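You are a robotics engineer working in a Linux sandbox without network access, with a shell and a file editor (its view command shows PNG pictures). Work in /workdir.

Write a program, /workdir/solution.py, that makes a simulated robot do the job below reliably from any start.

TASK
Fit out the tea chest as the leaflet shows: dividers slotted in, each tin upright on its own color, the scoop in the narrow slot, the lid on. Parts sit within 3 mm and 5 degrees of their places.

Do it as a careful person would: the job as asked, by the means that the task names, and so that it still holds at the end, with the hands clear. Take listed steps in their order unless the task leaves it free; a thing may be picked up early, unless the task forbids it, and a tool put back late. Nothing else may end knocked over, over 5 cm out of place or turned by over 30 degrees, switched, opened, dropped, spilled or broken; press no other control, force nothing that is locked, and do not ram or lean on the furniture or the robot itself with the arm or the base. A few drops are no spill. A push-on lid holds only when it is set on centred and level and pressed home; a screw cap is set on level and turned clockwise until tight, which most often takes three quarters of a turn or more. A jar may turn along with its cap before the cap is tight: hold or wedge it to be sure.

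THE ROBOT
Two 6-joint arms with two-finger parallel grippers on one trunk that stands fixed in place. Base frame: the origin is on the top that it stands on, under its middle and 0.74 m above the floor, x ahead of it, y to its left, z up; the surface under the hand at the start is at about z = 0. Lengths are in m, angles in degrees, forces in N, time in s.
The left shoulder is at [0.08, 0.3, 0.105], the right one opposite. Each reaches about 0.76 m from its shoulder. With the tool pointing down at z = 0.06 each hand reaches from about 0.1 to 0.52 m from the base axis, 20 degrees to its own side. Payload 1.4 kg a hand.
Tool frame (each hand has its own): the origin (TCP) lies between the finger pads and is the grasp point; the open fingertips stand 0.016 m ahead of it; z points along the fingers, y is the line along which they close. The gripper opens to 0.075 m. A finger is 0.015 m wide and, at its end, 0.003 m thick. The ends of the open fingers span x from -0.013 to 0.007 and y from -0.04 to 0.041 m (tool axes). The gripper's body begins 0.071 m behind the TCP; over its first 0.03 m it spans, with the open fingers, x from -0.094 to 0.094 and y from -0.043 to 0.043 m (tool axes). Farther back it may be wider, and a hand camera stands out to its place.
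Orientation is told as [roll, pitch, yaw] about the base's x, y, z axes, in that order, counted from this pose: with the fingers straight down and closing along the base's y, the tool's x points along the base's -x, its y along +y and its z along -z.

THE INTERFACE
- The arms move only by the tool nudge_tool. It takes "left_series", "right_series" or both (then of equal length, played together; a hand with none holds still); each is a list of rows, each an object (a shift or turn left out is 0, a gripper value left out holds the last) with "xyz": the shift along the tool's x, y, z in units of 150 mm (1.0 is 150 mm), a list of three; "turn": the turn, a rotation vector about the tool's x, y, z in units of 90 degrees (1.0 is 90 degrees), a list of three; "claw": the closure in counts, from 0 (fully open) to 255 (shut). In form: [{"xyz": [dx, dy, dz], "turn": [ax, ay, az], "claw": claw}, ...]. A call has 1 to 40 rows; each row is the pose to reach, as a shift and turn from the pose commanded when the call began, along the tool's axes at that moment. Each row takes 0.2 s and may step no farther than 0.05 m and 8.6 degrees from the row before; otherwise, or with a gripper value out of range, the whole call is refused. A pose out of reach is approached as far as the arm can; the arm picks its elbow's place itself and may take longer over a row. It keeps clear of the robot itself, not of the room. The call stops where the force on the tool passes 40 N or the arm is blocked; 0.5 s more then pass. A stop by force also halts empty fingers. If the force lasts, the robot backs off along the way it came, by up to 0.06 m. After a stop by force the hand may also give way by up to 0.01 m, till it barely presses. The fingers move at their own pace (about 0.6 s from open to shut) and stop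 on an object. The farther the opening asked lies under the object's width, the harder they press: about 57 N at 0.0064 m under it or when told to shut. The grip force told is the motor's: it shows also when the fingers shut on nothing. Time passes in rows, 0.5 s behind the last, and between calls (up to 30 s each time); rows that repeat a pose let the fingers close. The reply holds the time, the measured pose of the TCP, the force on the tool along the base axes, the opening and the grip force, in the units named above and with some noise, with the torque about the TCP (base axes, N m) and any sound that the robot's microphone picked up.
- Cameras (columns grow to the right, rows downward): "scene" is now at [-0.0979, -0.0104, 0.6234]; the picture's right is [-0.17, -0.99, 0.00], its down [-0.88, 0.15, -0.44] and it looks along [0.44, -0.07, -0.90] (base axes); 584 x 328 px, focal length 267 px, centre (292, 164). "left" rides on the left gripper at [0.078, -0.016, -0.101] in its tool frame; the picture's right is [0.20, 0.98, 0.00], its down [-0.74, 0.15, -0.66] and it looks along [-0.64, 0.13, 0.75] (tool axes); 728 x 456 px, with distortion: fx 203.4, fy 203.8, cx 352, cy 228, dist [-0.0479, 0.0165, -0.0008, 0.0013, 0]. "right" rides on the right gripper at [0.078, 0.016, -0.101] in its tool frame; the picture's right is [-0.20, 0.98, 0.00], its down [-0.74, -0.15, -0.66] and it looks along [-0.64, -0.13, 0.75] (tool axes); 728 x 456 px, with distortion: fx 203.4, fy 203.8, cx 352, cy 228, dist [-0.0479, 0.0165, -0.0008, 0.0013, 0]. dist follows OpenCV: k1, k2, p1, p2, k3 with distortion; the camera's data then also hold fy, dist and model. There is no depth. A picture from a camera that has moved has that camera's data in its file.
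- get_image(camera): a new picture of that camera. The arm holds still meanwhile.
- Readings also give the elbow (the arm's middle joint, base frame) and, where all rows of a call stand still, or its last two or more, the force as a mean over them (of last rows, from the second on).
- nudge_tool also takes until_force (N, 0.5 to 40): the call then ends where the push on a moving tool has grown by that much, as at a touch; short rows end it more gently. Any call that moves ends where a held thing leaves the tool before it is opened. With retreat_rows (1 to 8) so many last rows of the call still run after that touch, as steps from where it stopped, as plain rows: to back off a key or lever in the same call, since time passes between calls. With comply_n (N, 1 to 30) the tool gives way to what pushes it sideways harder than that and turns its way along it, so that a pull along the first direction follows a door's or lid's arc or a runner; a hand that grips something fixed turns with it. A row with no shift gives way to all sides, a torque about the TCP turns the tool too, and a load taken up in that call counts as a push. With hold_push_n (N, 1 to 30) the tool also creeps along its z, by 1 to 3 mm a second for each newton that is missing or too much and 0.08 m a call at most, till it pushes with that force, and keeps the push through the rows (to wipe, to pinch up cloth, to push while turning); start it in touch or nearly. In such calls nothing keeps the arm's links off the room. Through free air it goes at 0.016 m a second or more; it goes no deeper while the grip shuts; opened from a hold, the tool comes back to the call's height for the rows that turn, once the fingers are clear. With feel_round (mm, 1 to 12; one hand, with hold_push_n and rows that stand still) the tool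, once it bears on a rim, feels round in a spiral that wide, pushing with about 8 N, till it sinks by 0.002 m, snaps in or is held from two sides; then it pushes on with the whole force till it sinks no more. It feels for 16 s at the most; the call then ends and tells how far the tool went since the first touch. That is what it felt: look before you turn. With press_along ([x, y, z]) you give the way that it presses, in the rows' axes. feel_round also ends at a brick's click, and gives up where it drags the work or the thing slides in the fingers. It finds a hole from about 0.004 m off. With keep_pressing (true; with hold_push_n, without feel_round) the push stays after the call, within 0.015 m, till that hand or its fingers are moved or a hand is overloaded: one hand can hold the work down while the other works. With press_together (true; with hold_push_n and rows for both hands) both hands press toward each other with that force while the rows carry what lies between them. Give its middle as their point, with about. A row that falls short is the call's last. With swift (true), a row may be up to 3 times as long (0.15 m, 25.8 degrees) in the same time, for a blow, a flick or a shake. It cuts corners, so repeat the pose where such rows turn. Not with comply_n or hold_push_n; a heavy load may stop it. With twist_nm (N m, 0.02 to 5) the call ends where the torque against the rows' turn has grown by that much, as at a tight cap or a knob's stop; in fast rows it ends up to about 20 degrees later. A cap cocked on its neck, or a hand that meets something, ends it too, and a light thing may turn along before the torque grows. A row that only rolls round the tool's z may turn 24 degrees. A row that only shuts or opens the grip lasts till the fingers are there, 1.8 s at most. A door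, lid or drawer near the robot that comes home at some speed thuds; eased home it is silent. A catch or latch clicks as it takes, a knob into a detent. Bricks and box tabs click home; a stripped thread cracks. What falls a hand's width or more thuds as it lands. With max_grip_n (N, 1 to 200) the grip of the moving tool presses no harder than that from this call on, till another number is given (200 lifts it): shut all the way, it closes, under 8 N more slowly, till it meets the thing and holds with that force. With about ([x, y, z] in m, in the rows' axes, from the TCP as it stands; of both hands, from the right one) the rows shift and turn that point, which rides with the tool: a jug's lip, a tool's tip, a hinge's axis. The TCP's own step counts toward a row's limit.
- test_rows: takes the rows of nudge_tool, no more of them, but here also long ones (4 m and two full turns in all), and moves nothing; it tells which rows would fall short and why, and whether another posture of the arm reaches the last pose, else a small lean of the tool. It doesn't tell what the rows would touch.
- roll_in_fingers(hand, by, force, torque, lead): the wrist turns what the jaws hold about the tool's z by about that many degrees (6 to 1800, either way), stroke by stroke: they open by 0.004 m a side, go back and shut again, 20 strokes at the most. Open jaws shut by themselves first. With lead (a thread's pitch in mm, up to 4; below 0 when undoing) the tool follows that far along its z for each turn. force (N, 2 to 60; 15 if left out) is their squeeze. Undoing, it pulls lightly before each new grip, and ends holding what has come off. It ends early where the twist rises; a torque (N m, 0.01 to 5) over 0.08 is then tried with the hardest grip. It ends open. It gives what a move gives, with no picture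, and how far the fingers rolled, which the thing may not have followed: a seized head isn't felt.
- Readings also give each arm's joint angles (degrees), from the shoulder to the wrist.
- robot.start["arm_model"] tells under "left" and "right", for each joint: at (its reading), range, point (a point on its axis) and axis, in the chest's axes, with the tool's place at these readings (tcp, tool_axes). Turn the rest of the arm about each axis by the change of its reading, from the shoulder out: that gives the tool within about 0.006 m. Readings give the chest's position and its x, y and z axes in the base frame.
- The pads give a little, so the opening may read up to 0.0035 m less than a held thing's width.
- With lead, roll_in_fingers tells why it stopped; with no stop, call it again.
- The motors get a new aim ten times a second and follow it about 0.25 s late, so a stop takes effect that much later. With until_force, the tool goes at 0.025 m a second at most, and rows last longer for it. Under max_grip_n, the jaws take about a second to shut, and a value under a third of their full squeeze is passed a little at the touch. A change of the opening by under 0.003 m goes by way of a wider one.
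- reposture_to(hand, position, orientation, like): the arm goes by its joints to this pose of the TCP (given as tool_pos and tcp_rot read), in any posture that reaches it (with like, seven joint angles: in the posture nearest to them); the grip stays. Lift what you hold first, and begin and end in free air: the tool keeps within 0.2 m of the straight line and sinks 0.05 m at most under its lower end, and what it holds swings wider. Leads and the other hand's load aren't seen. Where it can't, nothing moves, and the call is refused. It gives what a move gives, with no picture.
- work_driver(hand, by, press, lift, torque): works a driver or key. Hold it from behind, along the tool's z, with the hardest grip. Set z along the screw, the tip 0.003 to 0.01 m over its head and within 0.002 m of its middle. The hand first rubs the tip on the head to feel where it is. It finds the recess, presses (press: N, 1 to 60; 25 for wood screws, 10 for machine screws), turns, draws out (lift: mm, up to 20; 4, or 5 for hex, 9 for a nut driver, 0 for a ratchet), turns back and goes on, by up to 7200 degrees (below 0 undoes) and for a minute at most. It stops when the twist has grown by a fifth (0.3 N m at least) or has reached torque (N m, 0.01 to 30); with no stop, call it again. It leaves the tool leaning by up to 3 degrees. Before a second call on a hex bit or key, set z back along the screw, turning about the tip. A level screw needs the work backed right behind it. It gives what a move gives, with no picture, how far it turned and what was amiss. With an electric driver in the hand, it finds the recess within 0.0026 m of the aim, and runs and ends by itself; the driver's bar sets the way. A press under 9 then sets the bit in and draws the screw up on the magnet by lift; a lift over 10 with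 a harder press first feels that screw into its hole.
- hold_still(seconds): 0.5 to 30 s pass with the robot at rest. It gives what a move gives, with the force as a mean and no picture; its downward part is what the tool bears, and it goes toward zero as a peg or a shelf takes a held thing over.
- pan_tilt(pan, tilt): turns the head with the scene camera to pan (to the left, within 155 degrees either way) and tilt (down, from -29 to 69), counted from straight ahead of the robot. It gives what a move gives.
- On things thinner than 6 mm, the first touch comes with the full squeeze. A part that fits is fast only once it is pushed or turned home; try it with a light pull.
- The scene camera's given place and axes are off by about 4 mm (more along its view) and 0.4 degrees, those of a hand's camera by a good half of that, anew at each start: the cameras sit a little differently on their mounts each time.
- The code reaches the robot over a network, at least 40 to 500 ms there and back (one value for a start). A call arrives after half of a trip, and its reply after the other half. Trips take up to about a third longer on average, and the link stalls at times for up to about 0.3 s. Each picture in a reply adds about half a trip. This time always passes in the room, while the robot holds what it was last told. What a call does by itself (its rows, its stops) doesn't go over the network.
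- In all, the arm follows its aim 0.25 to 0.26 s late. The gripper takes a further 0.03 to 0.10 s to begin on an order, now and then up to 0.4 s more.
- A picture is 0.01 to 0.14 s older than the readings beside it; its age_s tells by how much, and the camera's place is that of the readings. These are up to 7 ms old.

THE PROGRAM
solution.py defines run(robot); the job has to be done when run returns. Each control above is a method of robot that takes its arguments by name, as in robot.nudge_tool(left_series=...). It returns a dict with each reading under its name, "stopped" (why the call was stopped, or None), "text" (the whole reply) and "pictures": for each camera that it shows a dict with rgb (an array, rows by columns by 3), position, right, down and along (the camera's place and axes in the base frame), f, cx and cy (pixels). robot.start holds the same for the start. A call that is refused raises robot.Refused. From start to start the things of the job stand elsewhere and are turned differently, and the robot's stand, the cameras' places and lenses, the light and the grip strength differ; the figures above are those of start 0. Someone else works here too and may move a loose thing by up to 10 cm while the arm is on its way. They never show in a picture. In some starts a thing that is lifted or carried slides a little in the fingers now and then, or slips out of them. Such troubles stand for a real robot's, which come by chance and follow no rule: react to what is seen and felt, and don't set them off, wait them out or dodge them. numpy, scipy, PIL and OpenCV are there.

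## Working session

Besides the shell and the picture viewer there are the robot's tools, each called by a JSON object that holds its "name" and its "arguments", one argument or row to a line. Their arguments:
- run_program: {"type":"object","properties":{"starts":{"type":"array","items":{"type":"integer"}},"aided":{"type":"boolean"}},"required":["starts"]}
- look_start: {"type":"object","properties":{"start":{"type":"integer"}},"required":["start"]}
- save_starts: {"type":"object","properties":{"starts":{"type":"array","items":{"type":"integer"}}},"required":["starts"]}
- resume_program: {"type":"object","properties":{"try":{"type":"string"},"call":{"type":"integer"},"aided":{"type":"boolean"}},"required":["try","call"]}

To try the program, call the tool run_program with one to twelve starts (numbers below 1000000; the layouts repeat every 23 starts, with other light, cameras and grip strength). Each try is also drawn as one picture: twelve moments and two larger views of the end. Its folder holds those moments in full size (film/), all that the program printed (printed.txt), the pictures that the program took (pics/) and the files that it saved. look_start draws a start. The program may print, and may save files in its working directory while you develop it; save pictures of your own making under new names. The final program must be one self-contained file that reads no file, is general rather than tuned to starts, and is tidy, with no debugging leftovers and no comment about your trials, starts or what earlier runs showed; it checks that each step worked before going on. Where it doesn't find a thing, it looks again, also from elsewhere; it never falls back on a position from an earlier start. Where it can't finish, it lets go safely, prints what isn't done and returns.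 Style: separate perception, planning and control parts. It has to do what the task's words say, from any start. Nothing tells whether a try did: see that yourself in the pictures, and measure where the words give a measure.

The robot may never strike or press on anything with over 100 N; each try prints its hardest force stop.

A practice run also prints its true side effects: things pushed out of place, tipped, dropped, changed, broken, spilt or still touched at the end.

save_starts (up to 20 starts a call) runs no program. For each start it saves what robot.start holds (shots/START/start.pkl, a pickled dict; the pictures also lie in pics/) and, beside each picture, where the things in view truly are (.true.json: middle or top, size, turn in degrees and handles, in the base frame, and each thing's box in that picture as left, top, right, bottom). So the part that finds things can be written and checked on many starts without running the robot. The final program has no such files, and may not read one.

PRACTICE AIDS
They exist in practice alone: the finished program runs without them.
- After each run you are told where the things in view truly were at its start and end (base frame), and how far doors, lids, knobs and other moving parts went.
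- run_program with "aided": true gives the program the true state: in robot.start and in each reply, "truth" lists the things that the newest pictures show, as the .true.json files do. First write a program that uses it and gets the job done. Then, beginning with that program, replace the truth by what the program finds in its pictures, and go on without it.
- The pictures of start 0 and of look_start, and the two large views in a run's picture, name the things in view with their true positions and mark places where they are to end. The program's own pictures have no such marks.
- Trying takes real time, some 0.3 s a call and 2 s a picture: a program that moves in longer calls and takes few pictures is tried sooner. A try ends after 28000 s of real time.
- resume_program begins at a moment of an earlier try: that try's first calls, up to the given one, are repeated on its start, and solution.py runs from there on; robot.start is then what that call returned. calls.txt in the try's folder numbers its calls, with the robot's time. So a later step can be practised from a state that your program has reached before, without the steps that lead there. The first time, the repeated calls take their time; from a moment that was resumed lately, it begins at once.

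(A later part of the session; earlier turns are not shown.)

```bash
        view = View(self.robot.start["pictures"][arm.name])
        view.pose = tool @ self.mounts[arm.side]
        view.block_hand(tool, arm.width)
        view.blocked = view.covered(arm.part.bodies(tool @ arm.held), 3)
        places = thing.shape.edges[:, :3]
        return view.shows(carry(thing.pose, places[places[:, 2] > LEDGE - 0.001])).sum()

    def measure(self, view, thing, reach):
        """The best fit of a thing's shape, within a reach of the place where it is thought to be."""
        blocked, shape, spread = self.hiding(view, thing), thing.shape, [0.006] * 3 + [2 * DEG] * 3
        guesses = [thing.pose]
        if reach:
            for score, frame in self.sightings(view, thing, around(thing.pose, reach), 0.002, 5, blocked):
                if score > 0.5 * thing.sure:
                    guesses += [thing.alike(frame @ upright(yaw=yaw)) for yaw in thing.lookalikes]
        return max((fit_shape(view, shape, guess, spread, blocked=blocked) for guess in guesses), key=merit)

    def locate(self, arm, view, thing):
        """Measures a thing that stands on the table, and with it the arm's errors.  Gives the
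        thing's pose as seen, which is exact with respect to the hand."""
        fit = Fit(thing.pose, 0, 0)
        for reach in (0, 0.04, 0.13):
            fit = max(fit, self.measure(view, thing, reach), key=merit)
            if fit.support > (0.62 if gap_between(fit.pose, thing.pose)[0] < 0.003 else 0.72):
                break
        if fit.support < thing.enough or fit.points < 20 or lean_of(fit.pose) > 9 * DEG:
            raise Lost(thing)
        in_tool = inverse(arm.tool) @ fit.pose
        arm.calibration.learn(arm.reading, in_tool, thing.errors)
        view.pose = arm.tool @ self.mounts[arm.side]
        if arm.part is not None:
            arm.part.pose = arm.tool @ arm.held
        thing.move_to(stood_up(arm.tool @ in_tool, RIM))
        return arm.tool @ in_tool

    def locate_within(self, view, part, holder, seen):
        """Measures a part that stands in the chest or the rest, which was seen at a pose."""
        guess = seen @ inverse(holder.pose) @ part.pose
        fit = fit_shape(view, part.shape, guess, part.leeway, (4, 2.5, 1.5, 1.5), blocked=self.hiding(view, part),
                        walls=(seen, holder.shape.solids))
        view.items.append((part.shape, inverse(view.pose) @ fit.pose))  #DBG
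        e = inverse(seen @ holder.contents[part]) @ fit.pose  #DBG
        print(f"    [{view.name}] {part.name} within sup {fit.support:.2f} n {fit.points}", (e[:3, 3] * 1000).round(2), np.degrees(turn_of(e)).round(1))  #DBG
        return fit

    def locate_held(self, arm, view):
        """Looks whether the part has slid in the fingers, and if so measures it anew."""
        part, chest = arm.part, self.workplace.chest
        before, walls = arm.tool @ arm.held, (chest.pose, chest.shape.solids)
        fit = fit_shape(view, part.shape, before, 0.05 * part.give, (1.5,), arm.tool, walls=walls)
        slid = max((fit_shape(view, part.shape, before, part.give, (4, 2.5, 1.5, 1.5), arm.tool,
                              np.array([x, 0, z, 0, pitch * DEG, 0]), walls=walls)
                    for x, z, pitch in SLIDES[:1 if fit.support > 0.7 else None]), key=merit)
        if slid.support > fit.support + 0.07 and view.apart(part.shape, before, slid.pose) > part.jitter:
            fit, arm.held = slid, inverse(arm.tool) @ slid.pose
        part.pose = arm.tool @ arm.held
        if fit.support < 0.3:
            raise Setback(f"the {part.name} can't be seen in the fingers")
''')
s=open('src/1b_things.py').read().replace('level_errors','errors')
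s=s.replace('''    name = "chest"
''','''    name, errors = "chest", (0.0006, 0.25 * DEG, 0.0006, 0.15 * DEG)
''')
s=s.replace('''    seat = width = opening = play = None
''','''    leeway = np.array([0.002, 0.002, 0.0002, 0.2 * DEG, 0.2 * DEG, 2 * DEG])
    seat = width = opening = play = None
''')
s=s.replace('''0.0025), 0.3
''','''0.0025), 0.3
    leeway = np.array([0.002, 0.001, 0.0001, DEG, 0.05 * DEG, DEG])
''')
open('src/1b_things.py','w').write(s)

# ---- planning
sub('src/3_planning.py',[("PICK_RISE = 0.04      # a hand looks at a part from this far above its grip\n","CLEAR_HEIGHT = 0.077      # over all loose things, wherever they stand\n"),
 ('Leg = namedtuple("Leg", "side grip start end")','Leg = namedtuple("Leg", "side start end")')])
cut('src/3_planning.py','class Planner:','def paced','''class Planner:
    """Chooses arms, grips and paths among the things of a workplace."""

    def __init__(self, workplace, is_bare):
        self.workplace, self.is_bare = workplace, is_bare
        self.linkages = {side: Linkage(side) for side in (1, -1)}

    def opening(self, part):
        """How wide the fingers come to a part where it now stands."""
        hemmed_in = part in self.workplace.chest.contents and isinstance(part, (Tin, Scoop))
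        return part.width + RELEASE if hemmed_in else part.opening

    def table_options(self, side, part, frame, grips, turns=None):
        """The ways to take a part from, or set it down at, a place."""
        return grasp_options(self.linkages[side], frame, turns or part.turns, grips, self.opening(part),
                             part.rise, self.workplace.obstacles(part))

    def seat_options(self, side, part, grips):
        """The ways to set a part into its place in the chest."""
        return grasp_options(self.linkages[side], self.workplace.chest.pose @ part.seat, part.turns, grips,
                             part.width + RELEASE, part.depth + 0.012, self.workplace.obstacles(part))

    def free_spots(self, part):
        """Places between the arms where a part can be set down, the roomiest first."""
        obstacles, spots = self.workplace.obstacles(part) + TRUNK, []
        for x, y, _ in grid(np.arange(0.12, 0.47, 0.04), np.arange(-0.42, 0.2, 0.04), [0]):
            for yaw in [0] if isinstance(part, Tin) else np.radians(range(0, 360 // len(part.turns), 30)):
                outline = part.outline(upright(x, y, 0, yaw))
                room = distance_to(obstacles, outline).min()
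                if room > 0.02 and self.is_bare(outline * [1, 1, 0]):
                    spots.append((min(room, 0.05) - 0.03 * np.hypot(x - 0.28, y), upright(x, y, 0, yaw)))
        spots = [spot for _, spot in sorted(spots, key=lambda entry: -entry[0])]
        return spots[::max(1, len(spots) // 60)]

    @staticmethod
    def best_leg(costs, starts, ends):
        """The least cost of a move between two sets of options, with its arm and both tool poses."""
        cost, side, i = min((starts[side][i].cost + ends[side][i].cost + costs[i], side, i)
                            for side in starts for i in range(len(costs)))
        return cost, side, starts[side][i].tool, ends[side][i].tool

    def next_leg(self, part, holder=None, held=None):
        """The next move of a part, which the arm on one side may already hold: to the chest (its
        end is then None), or first to a tool pose over the table, to be taken anew from there."""
        if holder is None:
            grips, costs = part.grips, part.grip_costs
            starts = {side: self.table_options(side, part, part.pose, grips) for side in self.linkages}
        else:
            grips, costs, starts = inverse(held)[None], [0], {holder: [Grasp(0, None)]}
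        least, side, start, _ = self.best_leg(costs, starts, {side: self.seat_options(side, part, grips)
                                                              for side in starts})
        leg = Leg(side, start, None)
        if least > (AWKWARD if holder is None else 2 * AWKWARD) + part.relay_cost:
            ends = {side: self.seat_options(side, part, part.grips) for side in self.linkages}
            floor = min(option.cost for options in ends.values() for option in options) + part.relay_cost
            for spot in self.free_spots(part):
                first, side, start, end = self.best_leg(costs, starts, {
                    side: self.table_options(side, part, spot, grips) for side in starts})
                if first + floor < least:
                    here = {side: self.table_options(side, part, spot, part.grips) for side in self.linkages}
                    cost = first + self.best_leg(part.grip_costs, here, ends)[0] + part.relay_cost
                    if cost < least:
                        least, leg = cost, Leg(side, start, end)
                    if least < floor + AWKWARD:
                        break
        print("  plan", part.name, leg.side, "relay" if leg.end is not None else "", round(least, 2))  #DBG
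        if not np.isfinite(least):
            raise Setback(f"no arm can bring the {part.name} to its place")
        return leg

    def is_clear(self, side, joints, opening, load=None, skip=None):
        linkage = self.linkages[side]
        room = clearances(linkage, joints[None], opening, self.workplace.obstacles(skip), load)
        return linkage.leeway(joints) > 2 * DEG and np.min(room) > 0.012

    def path(self, side, start, goal, opening, load=None, skip=None):
        """Postures that lead from start to goal, no higher than it takes to stay clear."""
        linkage, obstacles = self.linkages[side], self.workplace.obstacles(skip)
        low = np.vstack([finger_points(opening)[:16], HAND_POINTS, np.zeros((0, 3)) if load is None else load])
        best = -np.inf, None
        for height, arch in ((0, 0), (0.025, 0), (0.05, 0), (0.05, 8), (0.08, 0), (0.08, 10),
                             (0.12, 10), (0.12, 22), (0.16, 30)):
            a, b = (linkage.raised(end, height) if height else end for end in (start, goal))
            lift = np.array([0, -arch * DEG, 0, 0, 0, 0])
            joints = paced(linkage, [start, a, 0.75 * a + 0.25 * b + lift, 0.25 * a + 0.75 * b + lift, b, goal],
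                           0.012)
            tools = linkage.tools(joints)
            room = np.minimum(*clearances(linkage, joints, opening, obstacles, load))
            heights = spread_over(tools, low)[..., 2].min(1)
            wanted_room, wanted_height = 0.022, CLEAR_HEIGHT
            for end in (0, -1):
                way = tools[:, :3, 3] - tools[end, :3, 3]
                wanted_room = np.minimum(wanted_room, room[end] - 0.002 + 0.3 * np.linalg.norm(way, axis=1))
                wanted_height = np.minimum(wanted_height, heights[end] - 0.008 + 2 * np.hypot(*way.T[:2]))
            merit = min((room - wanted_room).min(), 0.2 * (heights - wanted_height).min())
            best = max(best, (merit - (linkage.leeway(joints).min() < 0), joints), key=lambda option: option[0])
            if best[0] >= 0:
                break
        print("  path merit", round(best[0], 4), height, arch) if best[0] < 0 else None  #DBG
        return best[1]


''')
sub('src/3_planning.py',[("RELAY_COST = 2.5\n","AWKWARD = 2.0      # the cost of a move from which a better one is sought\n")])
sub('src/1b_things.py',[("turns, depth, jitter, rise = (0, np.pi), RIM - FLOOR, 0.8, 0.045","turns, depth, jitter, rise, relay_cost = (0, np.pi), RIM - FLOOR, 0.8, 0.045, 2.5"),
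 ("    leeway = np.array([0.002, 0.001, 0.0001","    relay_cost = 12\n    leeway = np.array([0.002, 0.001, 0.0001"),
 ("np.radians(range(0, 360, 15)), np.radians(range(0, 180, 15))","tuple(np.radians(range(0, 360, 15))), np.radians(range(0, 180, 15))"),
 ("    lookalikes = (0, np.pi / 2)\n","    lookalikes, relay_cost = (0, np.pi / 2), 6\n")])
E
cat > src/5_job.py <<'E'


class Fitting:
    """Steers the part in a hand into its seat, by that hand's camera.  Heights count from the seat."""

    def __init__(self, arm, eyes, chest, seat):
        self.arm, self.eyes, self.chest, self.seat, self.part = arm, eyes, chest, seat, arm.part
        self.seen = chest.pose
        outline = self.part.outline(upright())
        self.foot = outline[outline[:, 2] < 0.001]

    def look(self):
        view = self.eyes.hand_view(self.arm)
        self.eyes.locate_held(self.arm, view)
        self.seen = self.eyes.locate(self.arm, view, self.chest)

    def report(self, tag, height):  #DBG
        e = inverse(self.seen @ shifted(self.seat, height * Z)) @ self.arm.tool @ self.arm.held  #DBG
        print("  ", tag, (e[:3, 3] * 1000).round(2), np.degrees(turn_of(e)).round(2))  #DBG

    def goal(self, height):
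        return self.seen @ shifted(self.seat, height * Z) @ inverse(self.arm.held)

    def errors(self):
        """How far the points of the part's foot are from their places, along the part's axes."""
        return carry(inverse(self.seen @ self.seat) @ self.arm.tool @ self.arm.held, self.foot) - self.foot

    def within(self, limits):
        return (np.abs(self.errors()[:, :2]) < limits).all()

    def line_up(self, height):
        for _ in range(5):
            self.arm.close_in(self.goal(height))
            self.look()
            self.report("line", height)  #DBG
            if self.within(self.part.play):
                break

    def sink(self, height, stride, **options):
        """Lowers the part and tells whether all of it has come down."""
        self.arm.glide(self.goal(height), stride, **options)
        self.look()
        self.report("sink %.0f" % (height * 1000), height)  #DBG
        return self.errors()[:, 2].max() < height + 0.0032

    def centre(self, height):
        """Shifts the part to the middle of its seat, just above the floor."""
        for _ in range(4):
            if self.within(self.part.aimed):
                break
            error = (self.errors().mean(0) - height * Z) * [0.8, 0.8, 0.5]
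            self.arm.glide(shifted(self.arm.intended, -(self.seen @ self.seat)[:3, :3] @ error), 0.002)
            self.look()
            self.report("centre", height)  #DBG

    def set_home(self):
        self.arm.glide(shifted(self.arm.intended, -(self.errors()[:, 2].mean() + 0.001) * Z), 0.002)

    def lift_out(self):
        self.arm.glide(shifted(self.arm.tool, (self.part.depth + 0.016 - self.errors()[:, 2].min()) * Z))
        self.look()

    def insert(self):
        depth = self.part.depth
        self.arm.close_in(self.goal(depth + 0.022))
        self.look()
        for _ in range(5):
            self.line_up(depth + 0.006)
            if self.sink(depth - 0.006, 0.002) and self.sink(0.004, 0.004, until_force=20):
                self.centre(0.004)
                return self.set_home()
            self.lift_out()
        raise Setback(f"the {self.part.name} doesn't go in")


class LidFitting(Fitting):
    """The lid hides the chest from the hand's camera, so the arm goes by its calibration."""

    def look(self):
        self.eyes.locate_held(self.arm, self.eyes.hand_view(self.arm))
        self.seen = self.arm.calibration.chest

    def insert(self):
        self.arm.close_in(self.goal(self.part.depth + 0.012))
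        self.look()
        for _ in range(5):
            self.line_up(RIM - LEDGE + 0.006)
            self.arm.glide(self.goal(-0.003), 0.002)
            self.look()
            self.report("down", 0)  #DBG
            if self.errors()[:, 2].max() < 0.0035:
                return
            self.arm.glide(shifted(self.arm.tool, 0.015 * Z))
        raise Setback("the lid doesn't go on")


# ======================================================================================
# The job
# ======================================================================================

CARRY_HEIGHT = 0.085      # of a part's foot, when it comes over the chest
LOOKOUTS = np.radians([[swing, shoulder, 80 - shoulder, 85, 0, 0]
                       for shoulder in (-10, 22) for swing in (62, 20, -25, -70)])


def stray(points, a, b):
    """How far apart sideways the points of a thing lie at two of its poses."""
    return np.linalg.norm((carry(a, points) - carry(b, points))[:, :2], axis=1).max()


class Job:
    def __init__(self, robot):
        self.workplace = Workplace()
        self.chest = self.workplace.chest
        self.arms = {side: Arm(robot, side) for side in (1, -1)}
        self.eyes = Eyes(robot, self.arms, self.workplace)
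        self.planner = Planner(self.workplace, self.eyes.is_bare)

    # ---- getting about

    def travel(self, arm, joints, opening=None):
        self.park(self.arms[-arm.side])
        self.go(arm, joints, opening)

    def go(self, arm, joints, opening=None):
        if not arm.aim_known:
            arm.regain_aim()
        linkage, start, end = arm.linkage, arm.joints, joints
        lead, tail = [], []
        if start[0] * arm.side > 100 * DEG:
            start = linkage.aloft(end[0])
            lead = paced(linkage, [arm.joints, start], 0.012)
        if end[0] * arm.side > 100 * DEG:
            end = linkage.aloft(start[0])
            tail = paced(linkage, [end, joints], 0.012)
        path = self.planner.path(arm.side, start, end, max(arm.width, opening or 0), arm.load, arm.part)
        arm.follow([*lead, *path, *tail], opening)

    def park(self, arm):
        if np.abs(arm.joints - arm.linkage.parked).max() > 8 * DEG:
            self.go(arm, arm.linkage.parked)

    # ---- finding things

    def views(self):
        """Pictures of the table: first the scene camera's, then those of the hands."""
        for arm in self.arms.values():
            self.park(arm)
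        for pan in (0, 25, -25):
            yield self.eyes.scene_view(pan)
        for postures in (LOOKOUTS[:4], LOOKOUTS[4:]):
            for arm in self.arms.values():
                for joints in postures * [-arm.side, 1, 1, 1, 1, 1]:
                    if arm.part is None and self.planner.is_clear(arm.side, joints, arm.width):
                        self.travel(arm, joints)
                        view = self.eyes.hand_view(arm)
                        self.eyes.block_robot(view, arm)
                        yield view

    def find(self, things):
        """Looks for things from place after place, till it is sure of them all."""
        best = {thing: (0.5 * thing.sure, None) for thing in things}
        for number, view in enumerate(self.views()):
            first = number == 0 and self.eyes.overview is None
            if first:
                self.eyes.find_leaflets(view)
            for thing in things:
                if thing.pose is None:
                    best[thing] = max(best[thing], self.eyes.best_sighting(view, thing), key=lambda s: s[0])
                    if best[thing][0] > thing.sure - 0.006 * number:
                        thing.move_to(best[thing][1])
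            if first:
                self.eyes.keep_overview(view)
            print("  find", view.name, {t.name[:6]: round(best[t][0], 2) for t in things if t.pose is None or first})  #DBG
            if all(thing.pose is not None for thing in things):
                break
        for thing in things:
            thing.move_to(best[thing][1])
        if self.chest in things and self.chest.pose is not None:
            for arm in self.arms.values():
                arm.calibration.expect_chest(self.chest.pose, 0.012)

    def require(self, thing):
        if thing.pose is None:
            self.find([thing])
        if thing.pose is None:
            raise Setback(f"the {thing.name} can't be found")

    # ---- handling

    def look_at(self, arm, part):
        """Measures a part where it stands; gives the picture and the part's pose as seen."""
        view, holder = self.eyes.hand_view(arm), self.workplace.holder(part)
        seen = self.eyes.locate(arm, view, holder)
        if holder is not part:
            fit = self.eyes.locate_within(view, part, holder, seen)
            if fit.support < 0.4:
                raise Lost(part)
            seen = fit.pose
            part.pose = shifted(stood_up(seen, DIVIDER_HEIGHT), part.pose[2, 3] * Z)
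        return view, seen

    def pick(self, arm, part, tool):
        """Takes a part as planned, unless it turns out to have moved too far for that."""
        before, grip, opening = part.pose, inverse(part.pose) @ tool, self.planner.opening(part)
        self.travel(arm, arm.linkage.posture(shifted(tool, part.rise * Z)), opening)
        view, _ = self.look_at(arm, part)
        self.eyes.check_neighbours(view, self.workplace.holder(part))
        distance, angle = gap_between(before, part.pose)
        cost = self.planner.table_options(arm.side, part, part.pose, grip[None], (0,))[0].cost
        if distance > 0.025 or angle > 15 * DEG or not np.isfinite(cost):
            return
        for _ in range(3):
            arm.close_in(shifted(part.pose @ grip, 0.025 * Z))
            self.look_at(arm, part)
            if stray(finger_points(opening)[:16], arm.tool, part.pose @ grip) < 0.15 * (opening - part.width) + 0.0005:
                break
        arm.glide(part.pose @ grip)
        arm.set_fingers(0)
        if not part.width - 0.004 < arm.width < part.width + 0.003:
            raise Setback(f"the fingers missed the {part.name}")
        _, seen = self.look_at(arm, part)
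        arm.part, arm.held = part, inverse(arm.tool) @ seen
        d = arm.held @ grip  #DBG
        print("  width", arm.width, "held vs plan", (d[:3, 3] * 1000).round(1), np.degrees(turn_of(d)).round(1), np.degrees(arm.joints).round())  #DBG
        self.workplace.holder(part).contents.pop(part, None)
        arm.glide(shifted(arm.tool, part.rise * Z))

    def let_go(self, arm, opening, rise):
        arm.part = None
        arm.set_fingers(opening)
        arm.glide(shifted(arm.tool, rise * Z))

    def set_down(self, arm, part, tool):
        spot = stood_up(tool @ arm.held, 0)
        self.travel(arm, arm.linkage.posture(shifted(tool, part.rise * Z)))
        self.eyes.locate_held(arm, self.eyes.hand_view(arm))
        arm.close_in(shifted(spot @ inverse(arm.held), 0.02 * Z))
        arm.glide(shifted(spot @ inverse(arm.held), -0.003 * Z), 0.005)
        part.pose = spot
        self.let_go(arm, part.opening, part.rise)

    def viewpoint(self, arm, tool):
        """A posture near a pose over the chest, from which the camera sees the chest past the lid."""
        options = []
        for offset in np.vstack([circle(radius, 0, 12) for radius in (0.11, 0.14, 0.18)]):
            joints = arm.linkage.raised(arm.linkage.posture(shifted(tool, offset)), 0)
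            if self.planner.is_clear(arm.side, joints, arm.width, arm.load, arm.part):
                points = self.eyes.in_sight(arm, arm.linkage.tool(joints), self.chest)
                options.append((min(points, 260) - 600 * np.linalg.norm(offset), joints))
        print("  viewpoints", sorted(round(o[0]) for o in options)[-3:], len(options))  #DBG
        if not options:
            raise Setback("there is no room to look at the chest")
        return max(options, key=lambda option: option[0])[1]

    def seat(self, arm, part):
        """Sets a part into the chest, unless the chest turns out to have moved too far for that."""
        before, tool = self.chest.pose, self.planner.seat_options(arm.side, part, inverse(arm.held)[None])[0].tool
        seat = inverse(before) @ tool @ arm.held
        above = arm.linkage.raised(arm.linkage.posture(tool), CARRY_HEIGHT - seat[2, 3])
        print("  seat", np.degrees(arm.linkage.posture(tool)).round())  #DBG
        fitting = Fitting(arm, self.eyes, self.chest, seat)
        self.travel(arm, self.viewpoint(arm, arm.linkage.tool(above)) if isinstance(part, Lid) else above)
        fitting.look()
        distance, angle = gap_between(fitting.goal(0), tool)
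        if distance > 0.02 or angle > 10 * DEG:
            return False
        if isinstance(part, Lid):
            fitting = LidFitting(arm, self.eyes, self.chest, seat)
            self.go(arm, above)
        fitting.insert()
        self.chest.contents[part] = seat
        self.chest.move_to(self.chest.pose)
        self.let_go(arm, self.planner.opening(part), 0.05)
        return self.sits_well(arm, part)

    def sits_well(self, arm, part):
        view = self.eyes.hand_view(arm)
        if isinstance(part, Lid):
            error = inverse(part.pose) @ self.eyes.measure(view, part, 0).pose
            print("  PLACED", (error[:3, 3] * 1000).round(2), np.degrees(turn_of(error)).round(2))  #DBG
            return True
        seen = self.eyes.locate(arm, view, self.chest)
        fit = self.eyes.locate_within(view, part, self.chest, seen)
        distance, angle = gap_between(seen @ self.chest.contents[part], fit.pose)
        print("  PLACED", round(distance * 1000, 2), round(np.degrees(angle), 1))  #DBG
        return fit.support > 0.4 and distance < 0.0023 and angle < 3 * DEG

    def advance(self, part):
        """Takes the next step with a part, and tells whether it then sits in its place."""
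        self.require(self.chest)
        arm = next((arm for arm in self.arms.values() if arm.part is part), None)
        if arm is None:
            self.require(self.workplace.holder(part))
            leg = self.planner.next_leg(part)
            self.pick(self.arms[leg.side], part, leg.start)
            return False
        leg = self.planner.next_leg(part, arm.side, arm.held)
        if leg.end is None:
            return self.seat(arm, part)
        self.set_down(arm, part, leg.end)
        return False

    def recover(self):
        """Brings the hands up to a safe height after a setback."""
        for arm in self.arms.values():
            if arm.part is not None and arm.is_empty:
                arm.part.pose, arm.part = stood_up(arm.tool @ arm.held, 0), None
            if arm.tool[2, 3] < 0.12:
                if arm.part is None:
                    arm.set_fingers(min(arm.width + RELEASE, arm.OPEN))
                arm.glide(shifted(arm.tool, (0.125 - arm.tool[2, 3]) * Z))

    def fit_in(self, part):
        setback = None
        for _ in range(16):
            try:
                if setback is not None:
                    self.recover()
                setback = None
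                if self.advance(part):
                    return
            except Setback as error:
                setback = error
                print("  SETBACK", error)  #DBG
                if isinstance(error, Lost):
                    error.thing.refuted.append(error.thing.pose)
                    error.thing.move_to(None)
        raise setback or Setback(f"the {part.name} doesn't sit in its place")

    def run(self):
        workplace = self.workplace
        self.find([self.chest, workplace.lid, workplace.rest, *workplace.tins, workplace.scoop])
        for part in workplace.parts:
            print(part.name)  #DBG
            self.fit_in(part)
        for arm in self.arms.values():
            self.park(arm)


def run(robot):
    Job(robot).run()
E
python - <<'E'
p='/workdir/src/4_control.py'; s=open(p).read()
s=s.replace('''    def note(self''','''    @property
    def load(self):
        """Points on what it holds, in the tool frame."""
        return None if self.part is None else self.part.outline(self.held)

    @property
    def is_empty(self):
        return self.part is None or self.width < self.part.width - 0.004

    def note(self''').replace("if self.part is not None and self.width < self.part.width - 0.004:","if self.part is not None and self.is_empty:")
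open(p,'w').write(s)
p='/workdir/src/1b_things.py'; s=open(p).read()
s=s.replace("width, opening = 2 * KNOB_RADIUS, 0.05","width, opening, play = 2 * KNOB_RADIUS, 0.05, (0.0008, 0.0008)")
open(p,'w').write(s)
p='/workdir/dev/lib.py'; s=open(p).read()
s=s.replace("def source(): return '\\n'.join(open(f).read() for f in sorted(glob.glob('/workdir/src/*.py')))","def source(): return ''.join(l for f in sorted(glob.glob('/workdir/src/*.py')) for l in open(f) if '#DBG' not in l)")
s=s.replace("v.name=f'{run}:{n}';","v.name=f'{run}:{n}'; v.items=[];")
open(p,'w').write(s)
p='/workdir/dev/debug.py'; s=open(p).read()
s=s.replace("    h0=Eyes.locate_held","""    w0=Eyes.locate_within
    def locate_within(self,view,*a):
        if last.get('v') is not view: flush()
        last['v']=view; return w0(self,view,*a)
    Eyes.locate_within=locate_within
    h0=Eyes.locate_held""")
s=s.replace("        pickle.dump((self,arm.side,","        ov,self.overview=self.overview,None\n        pickle.dump((self,arm.side,").replace("        for o in (self,*self.arms.values()): o.robot=spy\n","        self.overview=ov\n        for o in (self,*self.arms.values()): o.robot=spy\n")
open(p,'w').write(s)
E
cat > dev/x3.py <<'E'
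from lib import *
def main(robot):
    J=Job(robot); w=J.workplace
    J.find([w.chest,w.lid,w.rest,*w.tins,w.scoop])
    J.fit_in(w.dividers[0]); J.fit_in(w.dividers[1]); print(np.degrees(J.arms[-1].calibration.offsets))
    J.fit_in(w.lid); print(np.degrees(J.arms[-1].calibration.offsets))
E
python -c "
import sys; sys.path.insert(0,'dev'); import lib"
```

```text
(no output)
```

{"name": "run_program", "arguments": {
  "starts": [5,1,9,13]
}}

```text
start 5: the program ran to its end; ended at 212 s after 117 calls; force stops 0; side effects: none; picture: runs/020_start5/film.png
truly, at the start (base frame, m): tea chest middle [0.275, 0.008, 0.023], turned 172.0 degrees; long divider middle [0.246, -0.233, 0.027], turned -98.0 degrees; short divider middle [0.21, -0.228, 0.027], turned -98.0 degrees; short divider middle [0.175, -0.223, 0.027], turned -98.0 degrees; red tea tin middle [0.404, 0.284, 0.03], turned 77.0 degrees; green tea tin middle [0.496, 0.354, 0.03], turned 1.0 degrees; blue tea tin middle [0.437, -0.026, 0.03], turned 153.0 degrees; yellow tea tin middle [0.527, 0.282, 0.03], turned -6.0 degrees; purple tea tin middle [0.356, 0.181, 0.03], turned -25.0 degrees; black tea tin middle [0.158, 0.183, 0.03], turned 100.0 degrees; tea scoop middle [0.25, 0.207, 0.009], turned -71.0 degrees; tea chest lid middle [0.406, -0.251, 0.032], turned -89.0 degrees; divider rest middle [0.21, -0.228, 0.01], turned -98.0 degrees; large tier middle [0.42, 0.52, 0.017], turned -90.0 degrees; small tier middle [0.255, 0.51, 0.017], turned -90.0 degrees; candelabra arm middle [0.349, -0.616, 0.051], turned 0.0 degrees
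truly, at the end (base frame, m): tea chest middle [0.275, 0.009, 0.023], turned 172.0 degrees; long divider middle [0.272, -0.013, 0.027], turned 172.0 degrees; short divider middle [0.3, -0.017, 0.027], turned -98.0 degrees; short divider middle [0.176, -0.223, 0.027], turned -99.0 degrees; red tea tin middle [0.404, 0.284, 0.03], turned 77.0 degrees; green tea tin middle [0.496, 0.354, 0.03], turned 1.0 degrees; blue tea tin middle [0.437, -0.026, 0.03], turned 153.0 degrees; yellow tea tin middle [0.527, 0.282, 0.03], turned -6.0 degrees; purple tea tin middle [0.356, 0.181, 0.03], turned -25.0 degrees; black tea tin middle [0.158, 0.183, 0.03], turned 100.0 degrees; tea scoop middle [0.25, 0.207, 0.009], turned -71.0 degrees; tea chest lid middle [0.274, 0.008, 0.07], turned -8.0 degrees; divider rest middle [0.212, -0.228, 0.01], turned -99.0 degrees; leaflet middle [0.619, 0.02, 0.133], turned -90.0 degrees

start 1: the program ran to its end; ended at 337 s after 135 calls; force stops 0; side effects: none; picture: runs/020_start1/film.png
truly, at the start (base frame, m): tea chest middle [0.378, 0.193, 0.023], turned -163.0 degrees; long divider middle [0.2, -0.03, 0.027], turned -83.0 degrees; short divider middle [0.164, -0.035, 0.027], turned -83.0 degrees; short divider middle [0.128, -0.039, 0.027], turned -83.0 degrees; red tea tin middle [0.193, 0.261, 0.03], turned -175.0 degrees; green tea tin middle [0.379, 0.578, 0.03], turned 77.0 degrees; blue tea tin middle [0.342, 0.44, 0.03], turned -100.0 degrees; yellow tea tin middle [0.599, 0.603, 0.03], turned -95.0 degrees; purple tea tin middle [0.218, 0.432, 0.03], turned -173.0 degrees; black tea tin middle [0.439, 0.371, 0.03], turned 112.0 degrees; tea scoop middle [0.134, 0.517, 0.009], turned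 4.0 degrees; tea chest lid middle [0.491, -0.091, 0.032], turned -90.0 degrees; candelabra arm middle [0.349, -0.416, 0.051], turned 0.0 degrees; candelabra arm middle [0.349, -0.463, 0.051], turned 0.0 degrees; small tier middle [0.255, 0.71, 0.017], turned -90.0 degrees; candelabra arm middle [0.349, -0.51, 0.051], turned 0.0 degrees
truly, at the end (base frame, m): tea chest middle [0.378, 0.193, 0.023], turned -163.0 degrees; short divider middle [0.129, -0.039, 0.027], turned -83.0 degrees; red tea tin middle [0.193, 0.261, 0.03], turned -175.0 degrees; blue tea tin middle [0.342, 0.44, 0.03], turned -100.0 degrees; yellow tea tin middle [0.599, 0.603, 0.03], turned -95.0 degrees; purple tea tin middle [0.218, 0.432, 0.03], turned -173.0 degrees; black tea tin middle [0.439, 0.371, 0.03], turned 112.0 degrees; tea chest lid middle [0.377, 0.193, 0.07], turned 17.0 degrees; leaflet middle [0.611, 0.245, 0.133], turned -91.0 degrees; divider rest middle [0.164, -0.035, 0.01], turned -83.0 degrees

start 9: the program ran to its end; ended at 786 s after 348 calls; force stops 0; side effects: tc lid is still touched; picture: runs/020_start9/film.png
truly, at the start (base frame, m): tea chest middle [0.254, 0.184, 0.023], turned 11.0 degrees; long divider middle [0.303, -0.063, 0.027], turned -118.0 degrees; short divider middle [0.271, -0.046, 0.027], turned -118.0 degrees; short divider middle [0.24, -0.028, 0.027], turned -118.0 degrees; red tea tin middle [0.185, 0.375, 0.03], turned -148.0 degrees; green tea tin middle [0.378, 0.426, 0.03], turned 89.0 degrees; blue tea tin middle [0.451, 0.54, 0.03], turned -3.0 degrees; yellow tea tin middle [0.271, 0.398, 0.03], turned -16.0 degrees; purple tea tin middle [0.221, 0.562, 0.03], turned 143.0 degrees; black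 tea tin middle [0.629, 0.542, 0.03], turned -104.0 degrees; tea scoop middle [0.103, 0.463, 0.009], turned -19.0 degrees; tea chest lid middle [0.463, -0.097, 0.032], turned -4.0 degrees; candelabra arm middle [0.349, -0.416, 0.051], turned 0.0 degrees; candelabra arm middle [0.349, -0.463, 0.051], turned 0.0 degrees; small tier middle [0.255, 0.71, 0.017], turned -90.0 degrees; candelabra arm middle [0.349, -0.51, 0.051], turned 0.0 degrees
truly, at the end (base frame, m): tea chest middle [0.253, 0.183, 0.023], turned 11.0 degrees; long divider middle [0.248, 0.205, 0.027], turned 11.0 degrees; short divider middle [0.22, 0.199, 0.027], turned -79.0 degrees; short divider middle [0.244, -0.03, 0.027], turned -119.0 degrees; red tea tin middle [0.185, 0.375, 0.03], turned -148.0 degrees; green tea tin middle [0.378, 0.426, 0.03], turned 89.0 degrees; blue tea tin middle [0.451, 0.54, 0.03], turned -3.0 degrees; yellow tea tin middle [0.271, 0.398, 0.03], turned -16.0 degrees; purple tea tin middle [0.221, 0.562, 0.03], turned 143.0 degrees; black tea tin middle [0.629, 0.542, 0.03], turned -104.0 degrees; tea scoop middle [0.103, 0.463, 0.009], turned -19.0 degrees; tea chest lid middle [-0.192, -0.64, 0.185], turned -157.0 degrees; small tier middle [0.255, 0.71, 0.017], turned -90.0 degrees; crown middle [0.275, 0.815, 0.011], turned -90.0 degrees; auger guide middle [0.235, 0.89, 0.017], turned 90.0 degrees; large tier middle [0.42, 0.72, 0.017], turned -90.0 degrees

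start 13: the program ran to its end; ended at 520 s after 269 calls; force stops 0; side effects: tc long is still touched; picture: runs/020_start13/film.png
truly, at the start (base frame, m): tea chest middle [0.331, -0.219, 0.023], turned -95.0 degrees; long divider middle [0.278, -0.426, 0.027], turned -89.0 degrees; short divider middle [0.242, -0.426, 0.027], turned -89.0 degrees; short divider middle [0.206, -0.427, 0.027], turned -89.0 degrees; red tea tin middle [0.371, -0.014, 0.03], turned 167.0 degrees; green tea tin middle [0.373, 0.178, 0.03], turned 133.0 degrees; blue tea tin middle [0.097, 0.025, 0.03], turned -179.0 degrees; yellow tea tin middle [0.217, -0.023, 0.03], turned -65.0 degrees; purple tea tin middle [0.427, 0.072, 0.03], turned 156.0 degrees; black tea tin middle [0.654, 0.106, 0.03], turned -47.0 degrees; tea scoop middle [0.108, -0.158, 0.009], turned -18.0 degrees; tea chest lid middle [0.414, -0.45, 0.032], turned -88.0 degrees; large tier middle [0.42, 0.32, 0.017], turned -90.0 degrees; divider rest middle [0.242, -0.426, 0.01], turned -89.0 degrees; small tier middle [0.255, 0.31, 0.017], turned -90.0 degrees; crown middle [0.275, 0.415, 0.011], turned -90.0 degrees
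truly, at the end (base frame, m): tea chest middle [0.332, -0.22, 0.023], turned -95.0 degrees; long divider middle [-0.21, -0.633, 0.208], turned -128.0 degrees; short divider middle [0.242, -0.427, 0.027], turned -89.0 degrees; short divider middle [0.206, -0.427, 0.027], turned -89.0 degrees; red tea tin middle [0.371, -0.014, 0.03], turned 167.0 degrees; green tea tin middle [0.373, 0.178, 0.03], turned 133.0 degrees; blue tea tin middle [0.097, 0.025, 0.03], turned -179.0 degrees; yellow tea tin middle [0.217, -0.023, 0.03], turned -65.0 degrees; purple tea tin middle [0.427, 0.072, 0.03], turned 156.0 degrees; black tea tin middle [0.654, 0.106, 0.03], turned -47.0 degrees; tea scoop middle [0.108, -0.158, 0.009], turned -18.0 degrees; tea chest lid middle [0.414, -0.45, 0.032], turned -88.0 degrees
```

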